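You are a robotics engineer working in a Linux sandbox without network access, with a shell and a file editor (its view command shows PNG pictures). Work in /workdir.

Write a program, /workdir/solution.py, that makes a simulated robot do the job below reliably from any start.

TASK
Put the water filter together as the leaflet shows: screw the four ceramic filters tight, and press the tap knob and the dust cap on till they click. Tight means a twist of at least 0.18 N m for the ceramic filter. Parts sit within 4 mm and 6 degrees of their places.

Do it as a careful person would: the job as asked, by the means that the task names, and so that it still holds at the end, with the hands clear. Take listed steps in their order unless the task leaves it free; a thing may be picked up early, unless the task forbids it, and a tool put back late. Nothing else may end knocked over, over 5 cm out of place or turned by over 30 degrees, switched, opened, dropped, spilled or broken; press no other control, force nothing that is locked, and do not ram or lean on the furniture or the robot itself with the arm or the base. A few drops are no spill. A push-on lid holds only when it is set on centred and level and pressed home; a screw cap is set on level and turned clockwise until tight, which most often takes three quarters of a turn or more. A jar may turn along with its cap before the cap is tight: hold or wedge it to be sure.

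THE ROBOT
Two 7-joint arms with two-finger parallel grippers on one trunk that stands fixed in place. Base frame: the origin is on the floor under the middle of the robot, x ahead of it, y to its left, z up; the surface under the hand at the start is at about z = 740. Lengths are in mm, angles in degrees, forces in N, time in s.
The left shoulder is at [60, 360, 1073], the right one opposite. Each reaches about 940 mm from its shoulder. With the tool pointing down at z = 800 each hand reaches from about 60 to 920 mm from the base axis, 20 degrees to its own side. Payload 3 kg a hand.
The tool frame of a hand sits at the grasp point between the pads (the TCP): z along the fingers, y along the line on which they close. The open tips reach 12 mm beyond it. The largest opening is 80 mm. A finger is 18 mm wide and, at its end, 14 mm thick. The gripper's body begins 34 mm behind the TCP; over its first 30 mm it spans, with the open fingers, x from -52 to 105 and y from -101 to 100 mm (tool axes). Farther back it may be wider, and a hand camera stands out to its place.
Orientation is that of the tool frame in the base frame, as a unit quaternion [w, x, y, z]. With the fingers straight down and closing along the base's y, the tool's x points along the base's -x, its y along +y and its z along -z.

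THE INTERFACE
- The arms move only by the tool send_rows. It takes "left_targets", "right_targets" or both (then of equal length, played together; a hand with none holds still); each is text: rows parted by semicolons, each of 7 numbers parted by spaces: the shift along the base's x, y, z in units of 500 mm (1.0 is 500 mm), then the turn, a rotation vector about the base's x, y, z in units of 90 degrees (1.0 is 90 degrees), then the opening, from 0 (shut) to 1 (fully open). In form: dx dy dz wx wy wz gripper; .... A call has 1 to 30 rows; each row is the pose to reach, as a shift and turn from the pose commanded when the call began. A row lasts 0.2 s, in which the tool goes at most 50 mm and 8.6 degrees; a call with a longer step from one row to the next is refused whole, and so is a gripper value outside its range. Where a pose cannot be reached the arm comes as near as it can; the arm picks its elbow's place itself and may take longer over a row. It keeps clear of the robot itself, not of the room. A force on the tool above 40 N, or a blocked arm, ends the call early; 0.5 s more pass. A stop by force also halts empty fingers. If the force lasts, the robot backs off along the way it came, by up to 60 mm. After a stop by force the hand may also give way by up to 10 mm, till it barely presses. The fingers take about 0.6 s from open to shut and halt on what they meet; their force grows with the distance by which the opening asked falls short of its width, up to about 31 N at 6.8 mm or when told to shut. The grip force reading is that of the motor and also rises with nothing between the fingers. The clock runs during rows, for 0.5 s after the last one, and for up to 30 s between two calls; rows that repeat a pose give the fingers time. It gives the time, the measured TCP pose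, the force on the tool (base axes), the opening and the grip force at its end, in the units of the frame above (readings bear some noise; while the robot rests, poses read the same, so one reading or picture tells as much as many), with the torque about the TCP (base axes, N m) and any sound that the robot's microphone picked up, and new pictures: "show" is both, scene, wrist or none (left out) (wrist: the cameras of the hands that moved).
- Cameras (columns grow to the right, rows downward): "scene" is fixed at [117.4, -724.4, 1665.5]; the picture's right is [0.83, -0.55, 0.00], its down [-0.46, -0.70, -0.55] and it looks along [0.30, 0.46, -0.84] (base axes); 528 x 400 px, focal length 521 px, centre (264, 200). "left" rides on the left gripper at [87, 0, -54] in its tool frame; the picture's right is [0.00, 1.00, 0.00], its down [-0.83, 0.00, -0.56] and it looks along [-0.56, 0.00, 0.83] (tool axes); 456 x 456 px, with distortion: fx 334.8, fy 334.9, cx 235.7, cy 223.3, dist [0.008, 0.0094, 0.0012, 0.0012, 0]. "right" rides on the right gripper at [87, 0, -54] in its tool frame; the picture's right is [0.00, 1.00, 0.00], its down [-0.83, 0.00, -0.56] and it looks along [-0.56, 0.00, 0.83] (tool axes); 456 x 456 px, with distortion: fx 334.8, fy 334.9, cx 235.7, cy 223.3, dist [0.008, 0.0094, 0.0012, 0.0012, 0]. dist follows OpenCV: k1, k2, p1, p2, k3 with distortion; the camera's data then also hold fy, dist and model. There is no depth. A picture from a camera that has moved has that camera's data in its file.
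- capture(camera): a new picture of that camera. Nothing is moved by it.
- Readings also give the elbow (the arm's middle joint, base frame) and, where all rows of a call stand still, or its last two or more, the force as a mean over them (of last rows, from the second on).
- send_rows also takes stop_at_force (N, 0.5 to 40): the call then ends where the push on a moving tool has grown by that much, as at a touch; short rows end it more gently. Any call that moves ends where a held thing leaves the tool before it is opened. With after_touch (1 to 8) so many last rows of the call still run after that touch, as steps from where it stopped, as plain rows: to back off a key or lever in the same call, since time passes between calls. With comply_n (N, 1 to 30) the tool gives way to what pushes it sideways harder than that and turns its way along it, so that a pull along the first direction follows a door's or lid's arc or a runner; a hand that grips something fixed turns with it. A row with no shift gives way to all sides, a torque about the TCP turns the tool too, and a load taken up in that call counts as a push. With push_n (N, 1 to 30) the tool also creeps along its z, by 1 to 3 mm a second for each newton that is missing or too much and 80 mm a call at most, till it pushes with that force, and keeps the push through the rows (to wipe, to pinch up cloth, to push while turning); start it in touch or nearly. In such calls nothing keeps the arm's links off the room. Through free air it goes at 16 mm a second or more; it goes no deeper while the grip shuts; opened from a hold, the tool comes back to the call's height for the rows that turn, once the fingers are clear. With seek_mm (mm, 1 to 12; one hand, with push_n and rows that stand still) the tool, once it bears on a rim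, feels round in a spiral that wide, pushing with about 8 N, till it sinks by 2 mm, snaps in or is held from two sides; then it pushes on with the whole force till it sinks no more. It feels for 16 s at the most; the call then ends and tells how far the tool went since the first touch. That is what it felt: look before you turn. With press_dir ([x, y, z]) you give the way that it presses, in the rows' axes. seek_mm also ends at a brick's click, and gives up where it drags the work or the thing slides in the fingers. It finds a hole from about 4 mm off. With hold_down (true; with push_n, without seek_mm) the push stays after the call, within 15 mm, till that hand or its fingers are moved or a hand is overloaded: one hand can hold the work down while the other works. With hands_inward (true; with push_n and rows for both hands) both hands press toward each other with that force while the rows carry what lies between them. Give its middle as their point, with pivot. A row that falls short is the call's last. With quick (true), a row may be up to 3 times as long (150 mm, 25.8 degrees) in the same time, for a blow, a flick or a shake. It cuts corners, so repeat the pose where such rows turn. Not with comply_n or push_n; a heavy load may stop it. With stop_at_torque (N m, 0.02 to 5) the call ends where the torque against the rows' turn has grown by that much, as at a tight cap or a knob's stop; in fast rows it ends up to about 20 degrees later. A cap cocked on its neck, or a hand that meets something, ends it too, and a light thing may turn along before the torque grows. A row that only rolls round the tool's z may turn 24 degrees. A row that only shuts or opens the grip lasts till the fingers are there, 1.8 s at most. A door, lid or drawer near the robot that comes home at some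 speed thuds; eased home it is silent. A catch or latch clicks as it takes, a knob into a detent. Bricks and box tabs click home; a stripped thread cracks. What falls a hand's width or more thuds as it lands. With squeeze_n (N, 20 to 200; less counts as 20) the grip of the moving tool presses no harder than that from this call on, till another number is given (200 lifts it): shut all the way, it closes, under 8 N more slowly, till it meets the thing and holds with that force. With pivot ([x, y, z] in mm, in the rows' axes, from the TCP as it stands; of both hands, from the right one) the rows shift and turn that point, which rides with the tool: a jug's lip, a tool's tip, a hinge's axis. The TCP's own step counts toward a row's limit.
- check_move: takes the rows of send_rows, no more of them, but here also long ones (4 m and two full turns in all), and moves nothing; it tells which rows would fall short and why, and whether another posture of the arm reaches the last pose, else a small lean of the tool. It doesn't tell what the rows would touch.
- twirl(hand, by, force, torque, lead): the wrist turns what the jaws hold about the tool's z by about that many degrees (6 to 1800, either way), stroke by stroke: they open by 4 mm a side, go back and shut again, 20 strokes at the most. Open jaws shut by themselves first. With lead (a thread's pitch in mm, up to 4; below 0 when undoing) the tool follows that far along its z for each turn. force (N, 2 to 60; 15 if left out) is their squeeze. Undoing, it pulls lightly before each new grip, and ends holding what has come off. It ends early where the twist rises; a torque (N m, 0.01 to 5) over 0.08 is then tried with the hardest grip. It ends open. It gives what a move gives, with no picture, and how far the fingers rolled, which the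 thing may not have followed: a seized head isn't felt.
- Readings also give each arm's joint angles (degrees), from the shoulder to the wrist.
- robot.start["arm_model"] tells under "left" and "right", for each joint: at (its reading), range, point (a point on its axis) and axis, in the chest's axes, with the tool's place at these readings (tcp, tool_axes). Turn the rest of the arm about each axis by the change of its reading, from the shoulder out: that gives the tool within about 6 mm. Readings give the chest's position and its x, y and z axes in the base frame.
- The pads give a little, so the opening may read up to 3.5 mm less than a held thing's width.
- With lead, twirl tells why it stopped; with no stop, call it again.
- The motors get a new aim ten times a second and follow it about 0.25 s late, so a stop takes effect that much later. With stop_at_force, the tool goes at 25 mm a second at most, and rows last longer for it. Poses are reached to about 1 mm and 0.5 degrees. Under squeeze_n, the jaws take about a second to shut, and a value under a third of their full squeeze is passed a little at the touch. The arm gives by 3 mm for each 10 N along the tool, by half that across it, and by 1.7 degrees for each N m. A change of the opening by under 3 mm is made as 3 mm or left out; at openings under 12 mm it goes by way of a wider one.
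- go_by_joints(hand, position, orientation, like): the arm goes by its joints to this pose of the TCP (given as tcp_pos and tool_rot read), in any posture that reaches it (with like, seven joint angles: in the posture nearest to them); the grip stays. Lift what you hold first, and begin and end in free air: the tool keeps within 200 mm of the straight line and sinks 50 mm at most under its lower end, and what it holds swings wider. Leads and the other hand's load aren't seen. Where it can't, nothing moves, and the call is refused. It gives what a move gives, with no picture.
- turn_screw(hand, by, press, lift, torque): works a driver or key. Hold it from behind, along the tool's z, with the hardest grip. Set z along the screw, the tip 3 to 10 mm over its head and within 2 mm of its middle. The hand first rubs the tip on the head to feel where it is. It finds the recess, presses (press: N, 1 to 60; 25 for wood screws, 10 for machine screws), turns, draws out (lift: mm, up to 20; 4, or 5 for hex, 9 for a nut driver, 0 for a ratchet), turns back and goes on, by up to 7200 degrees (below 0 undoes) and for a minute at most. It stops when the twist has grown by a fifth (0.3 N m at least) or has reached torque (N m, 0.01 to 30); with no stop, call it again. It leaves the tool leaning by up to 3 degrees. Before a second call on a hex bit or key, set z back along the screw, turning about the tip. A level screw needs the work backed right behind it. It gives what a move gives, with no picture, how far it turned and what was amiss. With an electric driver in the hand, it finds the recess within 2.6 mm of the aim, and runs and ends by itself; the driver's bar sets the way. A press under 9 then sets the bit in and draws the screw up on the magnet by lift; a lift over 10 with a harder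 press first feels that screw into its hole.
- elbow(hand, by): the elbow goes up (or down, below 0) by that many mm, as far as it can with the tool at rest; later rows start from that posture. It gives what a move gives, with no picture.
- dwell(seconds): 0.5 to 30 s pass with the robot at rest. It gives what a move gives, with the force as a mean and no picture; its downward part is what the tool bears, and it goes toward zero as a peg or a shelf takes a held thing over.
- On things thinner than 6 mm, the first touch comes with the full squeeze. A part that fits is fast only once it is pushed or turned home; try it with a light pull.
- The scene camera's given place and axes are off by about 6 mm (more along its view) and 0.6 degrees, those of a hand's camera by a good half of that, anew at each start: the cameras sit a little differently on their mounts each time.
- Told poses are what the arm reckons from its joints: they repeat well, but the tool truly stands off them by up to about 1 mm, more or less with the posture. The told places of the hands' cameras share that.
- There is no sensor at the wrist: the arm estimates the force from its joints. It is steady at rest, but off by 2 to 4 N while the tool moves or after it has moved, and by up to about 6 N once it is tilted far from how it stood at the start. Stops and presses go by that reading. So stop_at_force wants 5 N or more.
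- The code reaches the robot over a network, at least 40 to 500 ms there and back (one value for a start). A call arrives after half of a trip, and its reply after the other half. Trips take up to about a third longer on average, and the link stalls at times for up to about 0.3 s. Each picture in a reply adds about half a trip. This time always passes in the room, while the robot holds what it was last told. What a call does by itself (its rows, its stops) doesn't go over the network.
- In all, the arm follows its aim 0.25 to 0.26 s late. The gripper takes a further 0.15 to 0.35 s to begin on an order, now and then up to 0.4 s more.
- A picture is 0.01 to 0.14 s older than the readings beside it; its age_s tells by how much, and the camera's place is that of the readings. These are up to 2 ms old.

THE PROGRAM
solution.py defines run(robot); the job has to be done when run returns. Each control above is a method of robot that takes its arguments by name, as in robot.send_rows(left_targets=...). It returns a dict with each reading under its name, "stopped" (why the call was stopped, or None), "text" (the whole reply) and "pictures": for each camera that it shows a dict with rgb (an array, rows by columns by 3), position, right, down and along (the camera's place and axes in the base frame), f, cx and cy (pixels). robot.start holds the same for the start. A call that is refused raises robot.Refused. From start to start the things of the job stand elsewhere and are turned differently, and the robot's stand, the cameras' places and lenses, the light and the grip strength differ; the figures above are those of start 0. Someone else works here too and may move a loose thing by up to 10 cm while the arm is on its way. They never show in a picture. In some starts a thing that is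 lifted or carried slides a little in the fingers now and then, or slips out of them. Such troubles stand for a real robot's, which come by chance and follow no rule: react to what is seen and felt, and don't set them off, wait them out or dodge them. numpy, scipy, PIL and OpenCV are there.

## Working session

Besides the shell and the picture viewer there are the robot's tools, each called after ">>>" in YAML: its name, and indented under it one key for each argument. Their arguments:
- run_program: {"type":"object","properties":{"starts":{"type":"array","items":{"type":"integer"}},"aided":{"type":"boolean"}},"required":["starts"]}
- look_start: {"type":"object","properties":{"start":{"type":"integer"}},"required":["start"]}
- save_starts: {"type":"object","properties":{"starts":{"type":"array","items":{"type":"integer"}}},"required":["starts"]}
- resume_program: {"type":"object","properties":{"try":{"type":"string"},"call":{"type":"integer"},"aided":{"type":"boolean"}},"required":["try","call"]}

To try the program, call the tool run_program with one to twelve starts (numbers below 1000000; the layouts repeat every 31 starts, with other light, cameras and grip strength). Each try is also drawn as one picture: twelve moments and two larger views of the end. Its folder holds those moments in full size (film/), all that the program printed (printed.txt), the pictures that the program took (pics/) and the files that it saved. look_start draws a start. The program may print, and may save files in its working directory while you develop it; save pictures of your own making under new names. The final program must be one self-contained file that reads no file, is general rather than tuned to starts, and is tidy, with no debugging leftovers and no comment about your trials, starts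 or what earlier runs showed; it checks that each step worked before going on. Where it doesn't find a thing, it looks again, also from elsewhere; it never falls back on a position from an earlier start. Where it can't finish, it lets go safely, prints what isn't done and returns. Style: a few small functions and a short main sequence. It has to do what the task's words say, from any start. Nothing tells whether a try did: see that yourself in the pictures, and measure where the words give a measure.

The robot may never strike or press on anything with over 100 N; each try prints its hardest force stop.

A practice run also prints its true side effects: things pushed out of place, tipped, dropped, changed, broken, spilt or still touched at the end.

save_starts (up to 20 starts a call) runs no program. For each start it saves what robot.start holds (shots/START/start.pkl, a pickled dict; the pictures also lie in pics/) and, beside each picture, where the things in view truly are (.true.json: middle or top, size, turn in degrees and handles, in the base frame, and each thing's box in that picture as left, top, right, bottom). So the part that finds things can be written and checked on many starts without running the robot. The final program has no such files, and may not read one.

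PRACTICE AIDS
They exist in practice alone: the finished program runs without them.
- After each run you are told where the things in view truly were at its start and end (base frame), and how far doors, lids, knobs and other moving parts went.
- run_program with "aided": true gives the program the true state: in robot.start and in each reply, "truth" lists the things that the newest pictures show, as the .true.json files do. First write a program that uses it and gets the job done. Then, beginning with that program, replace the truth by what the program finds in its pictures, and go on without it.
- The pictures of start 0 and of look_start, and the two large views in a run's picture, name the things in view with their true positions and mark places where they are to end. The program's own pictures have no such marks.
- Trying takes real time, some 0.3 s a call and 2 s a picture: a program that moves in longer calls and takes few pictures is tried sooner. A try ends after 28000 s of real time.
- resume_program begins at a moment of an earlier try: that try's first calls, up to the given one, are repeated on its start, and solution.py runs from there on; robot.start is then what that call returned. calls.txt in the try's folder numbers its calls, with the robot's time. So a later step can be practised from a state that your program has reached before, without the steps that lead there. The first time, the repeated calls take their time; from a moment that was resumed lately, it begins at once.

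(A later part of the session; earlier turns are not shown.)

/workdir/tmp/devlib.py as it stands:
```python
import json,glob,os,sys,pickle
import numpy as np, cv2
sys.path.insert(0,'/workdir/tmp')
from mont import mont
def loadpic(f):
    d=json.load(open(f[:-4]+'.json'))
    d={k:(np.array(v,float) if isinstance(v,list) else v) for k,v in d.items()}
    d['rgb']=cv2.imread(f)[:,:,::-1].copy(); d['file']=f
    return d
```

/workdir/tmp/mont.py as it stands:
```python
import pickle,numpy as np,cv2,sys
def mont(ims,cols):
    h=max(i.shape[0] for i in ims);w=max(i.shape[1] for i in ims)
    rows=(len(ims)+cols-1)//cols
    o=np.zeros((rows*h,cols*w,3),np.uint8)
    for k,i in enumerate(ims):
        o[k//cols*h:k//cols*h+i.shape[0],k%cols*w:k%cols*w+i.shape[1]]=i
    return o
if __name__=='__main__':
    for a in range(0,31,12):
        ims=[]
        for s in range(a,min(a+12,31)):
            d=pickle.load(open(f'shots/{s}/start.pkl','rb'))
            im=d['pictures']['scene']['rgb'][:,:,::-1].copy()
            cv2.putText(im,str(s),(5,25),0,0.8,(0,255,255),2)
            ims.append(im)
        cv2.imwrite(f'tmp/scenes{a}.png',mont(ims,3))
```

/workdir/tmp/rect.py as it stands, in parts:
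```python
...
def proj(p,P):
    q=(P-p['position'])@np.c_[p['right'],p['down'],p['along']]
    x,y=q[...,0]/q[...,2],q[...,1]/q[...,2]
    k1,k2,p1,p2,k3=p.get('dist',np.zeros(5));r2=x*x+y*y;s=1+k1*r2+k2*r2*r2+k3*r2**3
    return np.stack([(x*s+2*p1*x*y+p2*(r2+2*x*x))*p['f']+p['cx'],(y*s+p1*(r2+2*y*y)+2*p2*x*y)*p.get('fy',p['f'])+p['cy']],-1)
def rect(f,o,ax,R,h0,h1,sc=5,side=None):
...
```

View /workdir/tmp/a.png

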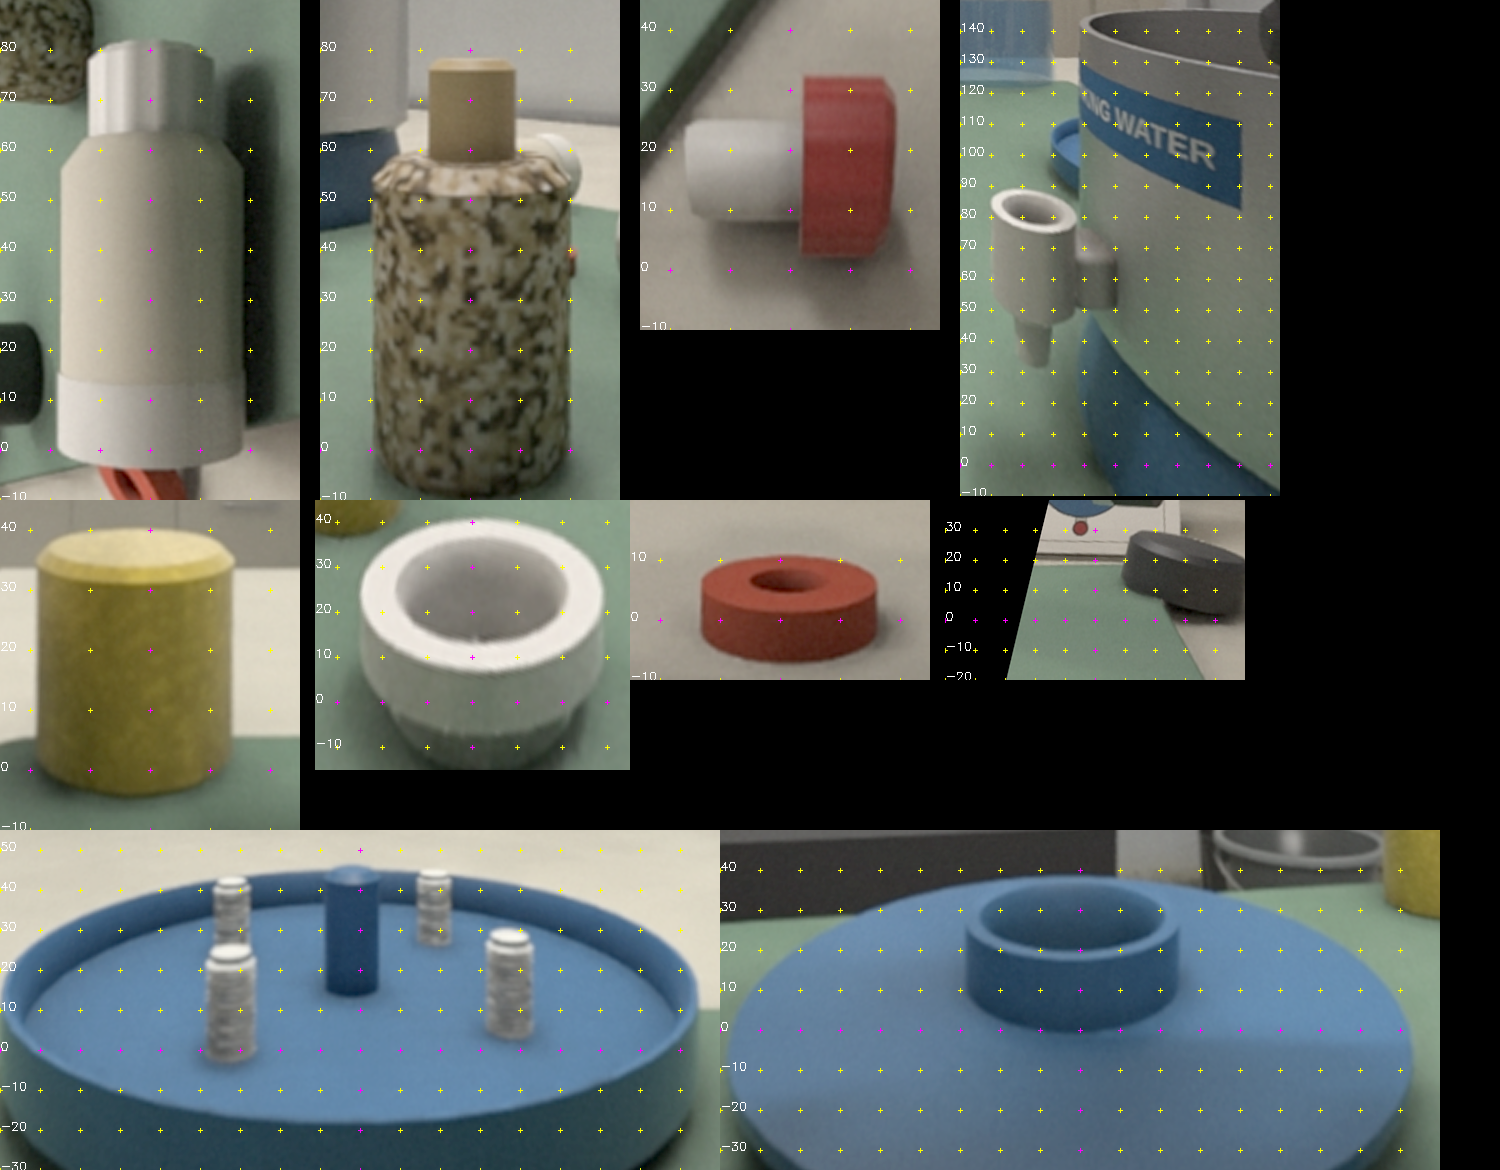

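```bash
cd /workdir; cat > src/a_head.py <<'E'
"""Assembles the water filter in the order of its leaflet. Lengths are in mm, poses are 4x4 matrices."""
import itertools

import cv2
import numpy as np
from scipy import ndimage
from scipy.spatial.transform import Rotation

TABLE, MAT = 740.0, 749.0
X, Y, Z = np.eye(3)


class Trouble(Exception):
    """A step did not work out."""


# ---------------------------------------------------------------- poses

def unit(v):
    return v / (np.linalg.norm(v, axis=-1, keepdims=True) + 1e-12)


def turn(axis, degrees):
    return Rotation.from_rotvec(np.multiply(axis, degrees), degrees=True).as_matrix()


def pose(position=(0, 0, 0), rotation=np.eye(3)):
    T = np.eye(4)
    T[:3, :3], T[:3, 3] = rotation, position
    return T


def inverse(T):
    return pose(-T[:3, :3].T @ T[:3, 3], T[:3, :3].T)


def carry(T, points):
    return np.asarray(points, float) @ T[:3, :3].T + T[:3, 3]


def moved(T, shift, degrees=(0, 0, 0)):
    """T shifted along the base's axes and turned about its own origin."""
    return pose(T[:3, 3] + shift, turn(degrees, 1) @ T[:3, :3])


def difference(A, B):
    """The shift and the turn (a rotation vector in degrees) that lead from A to B."""
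    return np.r_[B[:3, 3] - A[:3, 3], Rotation.from_matrix(B[:3, :3] @ A[:3, :3].T).as_rotvec(degrees=True)]


def angle(u, v):
    return np.degrees(np.arctan2(np.linalg.norm(np.cross(u, v)), np.dot(u, v)))


def aligning(u, v):
    """The shortest rotation that takes direction u to direction v."""
    return turn(unit(np.cross(u, v) + 1e-9 * X), angle(u, v))


def heading(v):
    return np.degrees(np.arctan2(v[1], v[0]))

E
cat > tmp/shape0.py <<'E'
class Shape:
    def __init__(self, *solids, clear=False):
        self.clear=clear; self.solids=solids
        rows=[]
        for (x,y),prof in solids:
            prof=np.array(prof,float)
            for a,b in zip(prof,np.roll(prof,-1,0)):
                if a[0] or b[0]: rows.append([x,y,*a,*b])
        self.faces=np.array(rows)
    def cast(self,origins,dirs):
        x,y,r0,h0,r1,h1=self.faces.T
        ox,oy,oh=origins[:,:1]-x,origins[:,1:2]-y,origins[:,2:]
        dx,dy,dh=dirs[:,:1],dirs[:,1:2],dirs[:,2:]+1e-9
        flat=h0==h1
        k=(r1-r0)/np.where(flat,1,h1-h0); ro=r0+k*(oh-h0); rd=k*dh
        a=dx*dx+dy*dy-rd*rd+1e-12;b=ox*dx+oy*dy-ro*rd;c=ox*ox+oy*oy-ro*ro
        disc=b*b-a*c
        t=np.where(flat,(h0-oh)/dh,(-b+np.array([-1,1])[:,None,None]*np.sqrt(np.abs(disc)))/a)
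        s=np.where(flat,(np.hypot(ox+t*dx,oy+t*dy)-r0)/np.where(flat,r1-r0,1),(oh+t*dh-h0)/np.where(flat,1,h1-h0))
        t=np.where((flat|(disc>0))&(s>=0)&(s<=1)&(t>.05),t,np.inf).min(0)
        return t.min(1),t.argmin(1)
    def params(self,eye,step):
        out=[]
        for k,((x,y),prof) in enumerate(self.solids):
            prof=np.array(prof,float);n=len(prof)
            d=unit(np.roll(prof,-1,0)-prof);N=np.c_[d[:,1],-d[:,0]]
            for i in range(n):
                r,h=prof[i]
                if r>0:
                    m=max(12,int(6.28*r/step));nn=unit(N[i]+N[i-1])
                    out+=[(k,i,0,a,0,*nn) for a in np.arange(m)*2*np.pi/m]
                L=np.linalg.norm(prof[(i+1)%n]-prof[i])
                if N[i,0]>.05 and L>3:
                    rho=np.hypot(eye[0]-x,eye[1]-y);c=(r-N[i,1]*(eye[2]-h)/N[i,0])/rho
                    if abs(c)<1:
                        m=max(1,int(L/step))
                        out+=[(k,i,(j+.5)/m,np.arctan2(eye[1]-y,eye[0]-x)+sg*np.arccos(c),1,*N[i]) for j in range(m) for sg in(-1,1)]
        return np.array(out)
    def points(self,q):
        P=np.zeros((len(q),3));Tn=P.copy()
        for k,((x,y),prof) in enumerate(self.solids):
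            m=q[:,0]==k;prof=np.array(prof,float);i=q[m,1].astype(int);d=np.roll(prof,-1,0)[i]-prof[i];rh=prof[i]+q[m,2:3]*d;a=q[m,3]
            P[m]=np.c_[x+rh[:,0]*np.cos(a),y+rh[:,0]*np.sin(a),rh[:,1]]
            Tn[m]=unit(np.where(q[m,4:5]>0,np.c_[d[:,0]*np.cos(a),d[:,0]*np.sin(a),d[:,1]],np.c_[-np.sin(a),np.cos(a),0*a]))
        return P,Tn
    def visible(self,eye,step):
        q=self.params(eye,step);P,_=self.points(q)
        if self.clear: return q
        o=P+.15*np.c_[q[:,5]*np.cos(q[:,3]),q[:,5]*np.sin(q[:,3]),q[:,6]]
        return q[np.isinf(self.cast(o,unit(eye-o))[0])]
E
cat > tmp/geo.py <<'E'
from devlib import *
exec(open('src/a_head.py').read());exec(open('tmp/shape0.py').read())
from rect import proj
from scipy.optimize import least_squares
O=(0,0)
D=dict(fb=19,fr=18.5,fh1=14,fh2=57,fh3=63,fr3=13.5,fc=12.8,fho=6,
 cr=20,ch1=56,ch2=60,cr2=15,cn=9,ks=7.2,kh=19,kr=12.8,kh2=32,kr2=11,
 tr=76,ti=73,tap=98,taph=84,tapr=13,tapi=9,tapb=52,tb=40,tbr=72,sx=32,sh=62,so=25.5,si=22,tf=43,
 wr=14.8,wi=6.2,gr=16.5,gh=33,gr2=14.5,ur=27,uh=15,us=21.5,ui=19,ui2=17.5,uf=4,
 pr=79.5,pi=76.5,ph0=7,ph1=22,pf=13,pp=6,ps=30,psh=36,psr=5,pl=71,
 lr=78,lh0=8,lh1=12,lh2=13,ln=27,li=23,ll=71,qr=75,qi=72.5,dr=27,dh=17,dr2=24)
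def shapes(d):
    g=type('g',(),d)
    stud=[(0,g.pf),(g.psr,g.pf),(g.psr,g.psh-1),(g.psr-1,g.psh),(0,g.psh)]
    ring=[(g.si,g.tf),(g.so,g.tf),(g.so,g.sh),(g.si,g.sh)]
    return dict(
    filter=Shape((O,[(0,14),(g.fho,14),(g.fho,0),(g.fb,0),(g.fb,g.fh1),(g.fr,g.fh1+.01),(g.fr,g.fh2),(g.fr3,g.fh3),(g.fc,g.fh3),(g.fc,78.5),(g.fc-1.5,80),(0,80)])),
    beige=Shape((O,[(0,0),(g.cr,0),(g.cr,g.ch1),(g.cr2,g.ch2),(g.cn,g.ch2),(g.cn,79),(g.cn-1,80),(0,80)])),
    knob=Shape((O,[(0,0),(g.ks-.5,0),(g.ks,3),(g.ks,g.kh),(g.kr,g.kh),(g.kr,g.kh2),(g.kr2,34),(0,34)])),
    washer=Shape((O,[(g.wi,0),(g.wr,0),(g.wr,8),(g.wi,8)])),
    plug=Shape((O,[(0,0),(g.gr,0),(g.gr,g.gh),(g.gr2,35),(0,35)])),
    cup=Shape((O,[(0,0),(g.us,0),(g.us,g.uh),(g.ur,g.uh),(g.ur,27),(g.ui,27),(g.ui2,g.uf),(0,g.uf)])),
    cap=Shape((O,[(0,0),(g.dr,0),(g.dr,g.dh),(g.dr2,20),(0,20)])),
    clear=Shape((O,[(g.qi,0),(g.qr,0),(g.qr,98),(g.qi,98)]),clear=True),
    lid=Shape((O,[(g.li,0),(g.ll,0),(g.ll,g.lh0),(g.lr,g.lh0),(g.lr,g.lh1),(g.ln,g.lh2),(g.ln,27),(g.li,27)])),
    plate=Shape((O,[(0,0),(g.pl,0),(g.pl,g.ph0),(g.pr,g.ph0),(g.pr,g.ph1),(g.pi,g.ph1),(g.pi,g.pf),(g.pp,g.pf),(g.pp,41),(0,41)]),*[((a*g.ps,b*g.ps),stud) for a in(-1,1) for b in (-1,1)]),
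    tank=Shape((O,[(0,0),(g.tbr,0),(g.tbr,g.tb),(g.tr,g.tb),(g.tr,140),(g.ti,140),(g.ti,g.tf),(0,g.tf)]),((g.tap,0),[(0,g.tapb),(g.tapr,g.tapb),(g.tapr,g.taph),(g.tapi,g.taph),(g.tapi,g.tapb+5),(0,g.tapb+5)]),((0,g.sx),ring),((0,-g.sx),ring)))
def up(x,y,z,yaw=0,tilt=0): return pose([x,y,z],turn(Z,yaw)@turn(X,tilt))
def mid(c,yaw,tilt,h): 
    R=turn(Z,yaw)@turn(X,tilt);return pose(np.array(c)-R@Z*h/2,R)
def camof(p,m):
    R=np.c_[p['right'],p['down'],p['along']];q=dict(p);q['position']=p['position']+R@m[:3];q['right'],q['down'],q['along']=(R@turn(m[3:],1)).T;return q
def measure(p,uv,nrm,w):
    s=np.arange(-w-1,w+1.01,.5);tn=nrm[:,::-1]*[1,-1]
    g=0
    for o in(-1.2,0,1.2):
        xy=(uv[:,None]+o*tn[:,None]+s[:,None]*nrm[:,None]).astype(np.float32)
        g=g+cv2.remap(p['f32'],xy[...,0],xy[...,1],cv2.INTER_CUBIC)/3
    G=np.linalg.norm(g[:,2:]-g[:,:-2],axis=2);s=s[1:-1]
    pk=(G[:,1:-1]>=G[:,2:])&(G[:,1:-1]>=G[:,:-2])
    sc=pk*np.minimum(G[:,1:-1],40)*np.exp(-(s[1:-1]/w)**2);i=sc.argmax(1)+1;n=np.arange(len(i))
    a,b,c=G[n,i-1],G[n,i],G[n,i+1]
    return s[i]+.25*(a-c)/(a-2*b+c-1e-6),np.clip((b-3)/12,0,1)*(sc.max(1)>0)
def solve(objs,pics,free,windows,mounts):
    keys=list(free);nm=len(mounts)
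    def unpack(x):
        d=dict(D);d.update(zip(keys,x[:len(keys)]));M=x[len(keys):len(keys)+6*nm].reshape(-1,6);e=x[len(keys)+6*nm:].reshape(-1,6)
        return shapes(d),M,[moved(o[1],v[:3],v[3:]) for o,v in zip(objs,e)]
    x0=np.r_[[D[k] for k in keys],np.zeros(6*nm+6*len(objs))];x=x0.copy()
    sig=np.r_[[3]*len(keys),[3,3,3,.4,.4,.4]*nm,np.concatenate([o[2] for o in objs])]
    for w in windows:
        S,M,Ts=unpack(x);obs=[]
        for k,o in enumerate(objs):
            for f in o[3]:
                p=pics[f];c=camof(p,M[p['m']]);q=S[o[0]].visible(carry(inverse(Ts[k]),c['position']),3 if o[0] in('tank','plate','lid','clear') else 1.5)
                P,Tn=S[o[0]].points(q);uv=proj(c,carry(Ts[k],P));t=unit(proj(c,carry(Ts[k],P+.1*Tn))-uv);nr=t[:,::-1]*[1,-1]
                ok=(uv>8).all(1)&(uv<447).all(1)&~((uv[:,1]>315)&((uv[:,0]<130)|(uv[:,0]>345)))
                if ok.sum()<5: continue
                d,wt=measure(p,uv[ok],nr[ok],w);obs.append((k,f,q[ok],nr[ok],uv[ok]+d[:,None]*nr[ok],wt))
        def res(x):
            S,M,Ts=unpack(x)
            return np.concatenate([((proj(camof(pics[f],M[pics[f]['m']]),carry(Ts[k],S[objs[k][0]].points(q)[0]))-tg)*nr).sum(1) for k,f,q,nr,tg,wt in obs])
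        r=res(x);J=np.array([(res(x+.01*e)-r)/.01 for e in np.eye(len(x))]).T;W0=np.concatenate([o[5] for o in obs]);dx=0*x
        for it in range(8):
            e=r+J@dx;W=W0/(1+(e/(w*.25))**2)**2*.3
            dx=-np.linalg.solve(J.T@(W[:,None]*J)+np.diag(1/sig**2),J.T@(W*r)+(x-x0)/sig**2)
        x+=dx;print(w,np.median(abs(e[W0>.5])).round(2),x[len(keys):len(keys)+6*nm].round(2))
    S,M,Ts=unpack(x)
    print({k:round(float(v),1) for k,v in zip(keys,x)})
    for o,T in zip(objs,Ts): print(o[0],difference(o[1],T).round(1))
    ims=[]
    for k,f,q,nr,tg,wt in obs:
        uv=proj(camof(pics[f],M[pics[f]['m']]),carry(Ts[k],S[objs[k][0]].points(q)[0]));lo=uv.min(0)-8;sz=(uv.max(0)+8-lo).max();s=380/sz
        im=cv2.warpAffine(pics[f]['rgb'][:,:,::-1].copy(),np.array([[s,0,-s*lo[0]],[0,s,-s*lo[1]]]),(380,380),flags=cv2.INTER_CUBIC)
        for u in (uv-lo)*s: cv2.circle(im,tuple((u*16).astype(int)),12,(255,0,255),-1,cv2.LINE_AA,4)
        ims.append((objs[k][0],im[::-1,::-1]))
    return ims
if __name__=='__main__':
    A='runs/005_start13/pics/%03d_left.png';B='runs/005_start17/pics/%03d_right.png'
    a=lambda *n:[A%i for i in n];b=lambda *n:[B%i for i in n]
    U=[1,1,.7,.2,.2,.01];F=[1,1,1,2,2,2]
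    objs=[('plate',up(645,386,749,100),U[:5]+[1],a(4,8,12)),('clear',mid([576,603,796],0,0,98),[2,2,2,5,5,.01],a(17,20,24)),('lid',up(383,427,749),U,a(28,32,37)),('plug',up(329,572,749),U,a(41,45,49)),('cup',up(383,204,749),U,a(53,57,61,64,68)),('tank',up(539.5,120,749,180),U[:5]+[1],a(61,64,68)),
    ('knob',mid([557,-469,753],126,90,34),F,b(4,8,12)),('washer',up(451,-506,740),U,b(16,20,25)),('filter',mid([387,-315,767],72,90,80),F,b(29,33,37)),('beige',up(483,-239,749),U,b(41,45,49)),('tank',up(589.5,20,749,180),U[:5]+[1],b(53,56,60,65,68,72)),('cup',up(411,90,749),U,b(53,56,60,65))]
    pics={f:loadpic(f) for o in objs for f in o[3]}
    for f,p in pics.items(): p['m']=int('right' in f);p['f32']=cv2.GaussianBlur(p['rgb'].astype(np.float32),(0,0),.6)
    ims=solve(objs,pics,[k for k in D if k not in('dr','dh','dr2','ll')],[9,7,5,4,3,3,2,2,1.5,1.5],[0,1])
    cv2.imwrite('tmp/a.png',mont([i for n,i in ims if n in('plate','lid','clear')]+[i for n,i in ims if n=='tank'][3:],5))
    cv2.imwrite('tmp/b.png',mont([i for n,i in ims if n not in('plate','lid','clear','tank')][1:],7))
E
time python3 tmp/geo.py
```

```text
9 0.79 [-1.45 -2.01 -1.37  0.36 -0.1  -0.23  0.26 -0.83 -2.89 -0.17  0.18 -0.11]
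7 0.51 [-1.6  -2.21 -1.19  0.36 -0.07 -0.19  0.06 -1.06 -3.64 -0.23  0.25 -0.19]
5 0.37 [-1.52 -2.38 -1.06  0.29 -0.08 -0.24  0.03 -1.01 -3.78 -0.22  0.25 -0.2 ]
4 0.31 [-1.55 -2.22 -0.78  0.33 -0.06 -0.18  0.11 -0.89 -3.71 -0.19  0.22 -0.18]
3 0.28 [-1.48 -2.11 -0.77  0.36 -0.07 -0.14  0.11 -0.78 -3.64 -0.16  0.22 -0.18]
3 0.28 [-1.45 -2.11 -0.79  0.36 -0.08 -0.14  0.12 -0.77 -3.64 -0.16  0.22 -0.18]
2 0.25 [-1.45 -1.99 -0.67  0.39 -0.07 -0.11  0.11 -0.58 -3.57 -0.12  0.22 -0.17]
2 0.25 [-1.43 -1.98 -0.65  0.4  -0.08 -0.11  0.11 -0.54 -3.48 -0.11  0.21 -0.17]
1.5 0.23 [-1.45 -1.92 -0.56  0.41 -0.07 -0.07  0.13 -0.49 -3.45 -0.1   0.21 -0.16]
1.5 0.23 [-1.43 -1.93 -0.56  0.41 -0.07 -0.07  0.12 -0.49 -3.4  -0.1   0.21 -0.16]
{'fb': 19.0, 'fr': 18.4, 'fh1': 14.9, 'fh2': 55.9, 'fh3': 61.7, 'fr3': 14.1, 'fc': 12.8, 'fho': 7.3, 'cr': 19.8, 'ch1': 55.2, 'ch2': 59.3, 'cr2': 15.1, 'cn': 8.9, 'ks': 6.3, 'kh': 19.7, 'kr': 14.1, 'kh2': 31.4, 'kr2': 11.0, 'tr': 74.8, 'ti': 74.8, 'tap': 97.9, 'taph': 84.3, 'tapr': 13.1, 'tapi': 9.5, 'tapb': 56.0, 'tb': 44.2, 'tbr': 74.9, 'sx': 32.0, 'sh': 70.1, 'so': 26.2, 'si': 22.3, 'tf': 38.6, 'wr': 14.9, 'wi': 6.7, 'gr': 16.5, 'gh': 33.3, 'gr2': 16.3, 'ur': 27.0, 'uh': 14.1, 'us': 20.2, 'ui': 19.3, 'ui2': 17.4, 'uf': 3.9, 'pr': 77.7, 'pi': 77.6, 'ph0': 6.3, 'ph1': 24.1, 'pf': 9.3, 'pp': 6.8, 'ps': 30.0, 'psh': 32.2, 'psr': 5.0, 'pl': 71.0, 'lr': 78.0, 'lh0': 7.1, 'lh1': 10.9, 'lh2': 11.3, 'ln': 27.0, 'li': 23.2, 'qr': 73.4, 'qi': 73.3}
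plate [-0.3 -0.6 -0.4 -0.  -0.1  0.3]
clear [-1.7 -5.6  1.4 -5.6  0.   0. ]
lid [ 0.1  0.3 -0.   0.1 -0.  -0. ]
plug [ 0.2 -0.8 -0.5  0.   0.  -0. ]
cup [-0.  -0.9  0.3  0.  -0.  -0. ]
tank [ 1.   0.3  0.8 -0.2  0.1  0.4]
knob [ 0.1 -0.1 -0.2 -0.2  0.3 -0.4]
washer [-0.3 -0.6 -1.4  0.   0.  -0. ]
filter [-0.2 -0.2 -0.3  0.   0.1 -0.1]
beige [-0.8 -0.2 -0.3  0.  -0.  -0. ]
tank [-0.1 -0.2 -1.3 -0.1  0.   0.1]
cup [-0.4 -0.6 -0.7  0.   0.   0. ]
real	0m33.885s
user	0m35.278s
sys	0m0.474s
```

View /workdir/tmp/a.png

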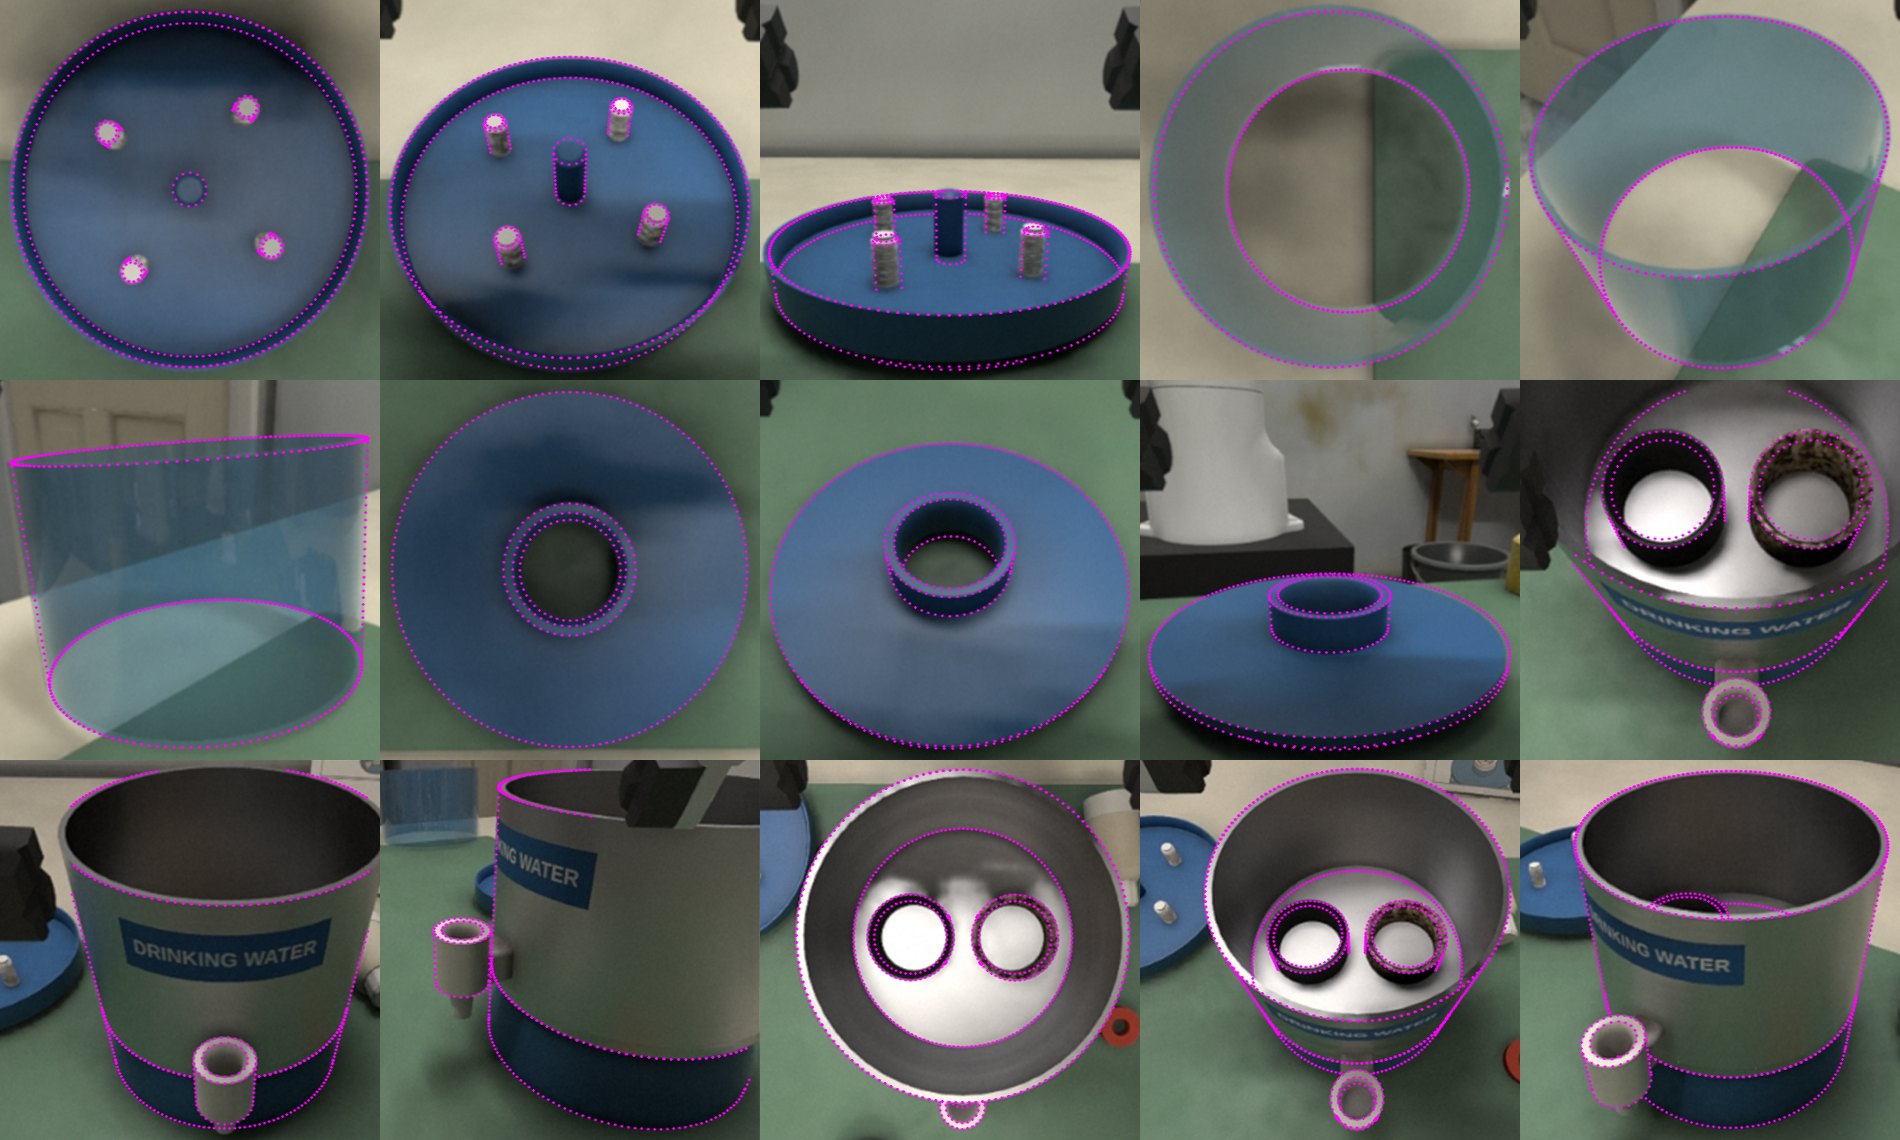

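```bash
cd /workdir; python3 - <<'E'
s=open('tmp/geo.py').read()
s=s.replace("def shapes(d):","D.update(fh1=15,fh2=56,fh3=62,fr3=14,ch1=55,ch2=59,ks=7.2,kh=19.5,kr=12.8,kh2=32,tr=75.5,ti=72,taph=84,tapb=56,tb=44,tbr=75.5,sh=70,so=26.2,si=22.3,tf=48,wi=6.5,uh=14,us=21,ph1=23,pf=10,pp=6.8,psh=32,lh0=7,lh1=11,lh2=11.2,pr=79.5,pi=76.7,qi=72.3,ph0=7)\ndef shapes(d):")
s=s.replace("    for w in windows:\n","    for w in windows:\n        sig[:len(keys)]=.001 if w>2.5 else 3\n").replace("[9,7,5,4,3,3,2,2,1.5,1.5]","[9,6,4,3,2,2,1.5,1.5,1.2,1.2]")
open('tmp/geo.py','w').write(s)
E
python3 tmp/geo.py | tail -15
```

```text
1.2 0.2 [-1.41 -2.21 -0.59  0.32 -0.08 -0.16  0.15 -0.51 -3.41 -0.11  0.21 -0.17]
1.2 0.19 [-1.41 -2.19 -0.58  0.32 -0.08 -0.15  0.15 -0.49 -3.41 -0.1   0.21 -0.17]
{'fb': 19.0, 'fr': 18.4, 'fh1': 15.0, 'fh2': 55.9, 'fh3': 61.7, 'fr3': 14.1, 'fc': 12.8, 'fho': 7.3, 'cr': 19.8, 'ch1': 54.7, 'ch2': 58.7, 'cr2': 14.7, 'cn': 8.8, 'ks': 6.3, 'kh': 20.3, 'kr': 12.7, 'kh2': 31.9, 'kr2': 11.1, 'tr': 74.8, 'ti': 71.6, 'tap': 97.9, 'taph': 84.2, 'tapr': 13.1, 'tapi': 9.5, 'tapb': 56.2, 'tb': 44.2, 'tbr': 74.9, 'sx': 32.0, 'sh': 70.5, 'so': 26.3, 'si': 22.3, 'tf': 50.3, 'wr': 14.9, 'wi': 6.7, 'gr': 16.4, 'gh': 32.9, 'gr2': 14.5, 'ur': 27.0, 'uh': 14.1, 'us': 20.2, 'ui': 19.3, 'ui2': 17.4, 'uf': 3.9, 'pr': 79.0, 'pi': 75.9, 'ph0': 7.0, 'ph1': 22.5, 'pf': 11.1, 'pp': 6.8, 'ps': 30.1, 'psh': 32.1, 'psr': 5.0, 'pl': 71.0, 'lr': 78.1, 'lh0': 7.0, 'lh1': 10.9, 'lh2': 10.8, 'ln': 27.1, 'li': 23.2, 'qr': 74.8, 'qi': 71.7}
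plate [-0.5 -0.6  0.1  0.  -0.   0.1]
clear [-0.1 -4.5  1.1 -5.4 -0.1  0. ]
lid [ 0.2  0.2 -0.   0.1 -0.  -0. ]
plug [ 0.2 -0.3 -0.1  0.   0.   0. ]
cup [ 0.  -0.9  0.3  0.   0.  -0. ]
tank [ 1.1  0.4  0.8 -0.2  0.1  0.5]
knob [ 0.   0.2 -0.1 -0.   0.1  0.1]
washer [-0.4 -0.6 -1.4  0.  -0.  -0. ]
filter [-0.2 -0.2 -0.3  0.   0.  -0.1]
beige [-0.8 -0.1  0.3 -0.  -0.  -0. ]
tank [-0.2 -0.3 -1.3 -0.1  0.1  0.1]
cup [-0.4 -0.6 -0.7  0.   0.   0. ]<string>:19: RuntimeWarning: divide by zero encountered in divide
```

View /workdir/tmp/a.png

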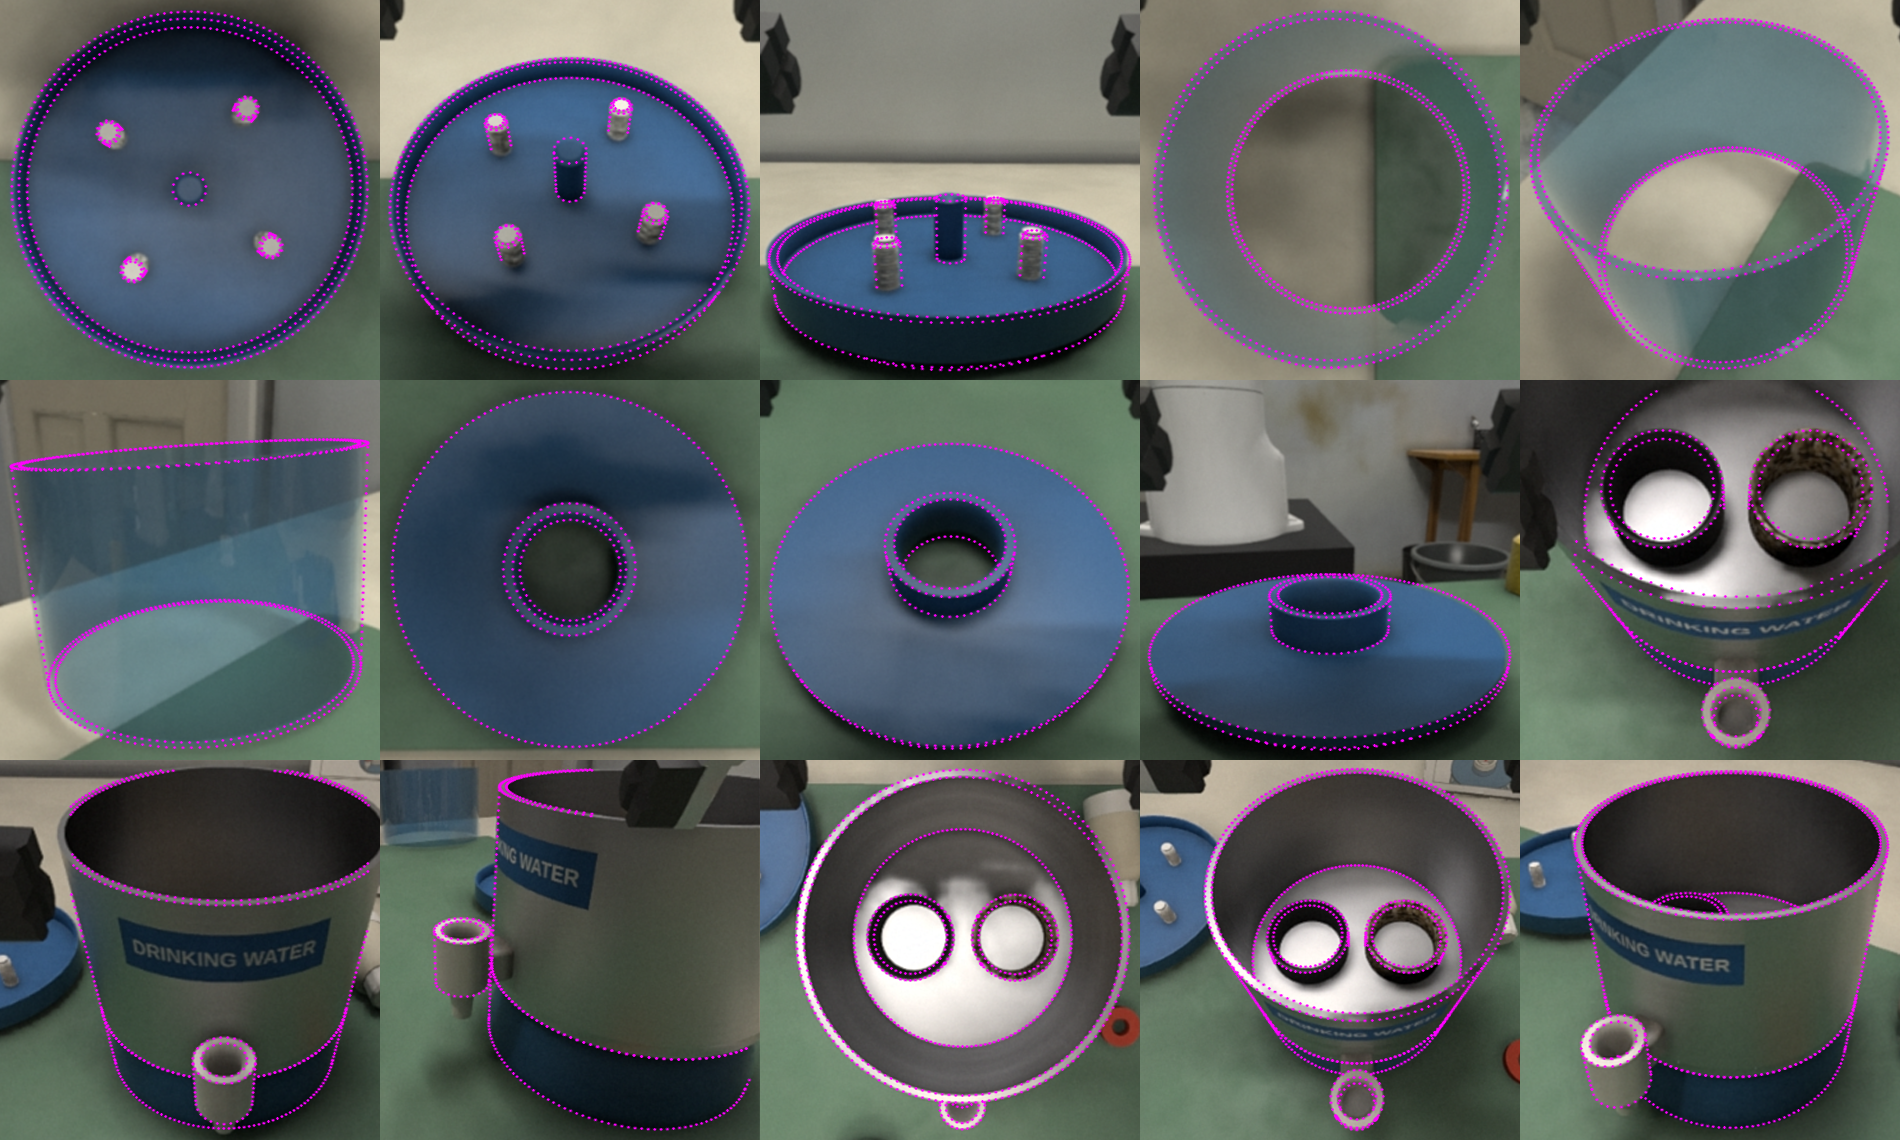

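```bash
cd /workdir; cat > tmp/h.py <<'E'
from rect import *
B='runs/005_start17/pics/%03d_left.png'
a=rect(B%79,[500,-150,1000],[0,0,1],130,-25,260,3,side=[-1,0,0])
b=rect(B%92,[500,-150,1000],[0,0,1],130,-25,260,3,side=[-1,0,0])
cv2.imwrite('tmp/a.png',np.hstack([a,b]))
E
python3 tmp/h.py
```

```text
(no output)
```

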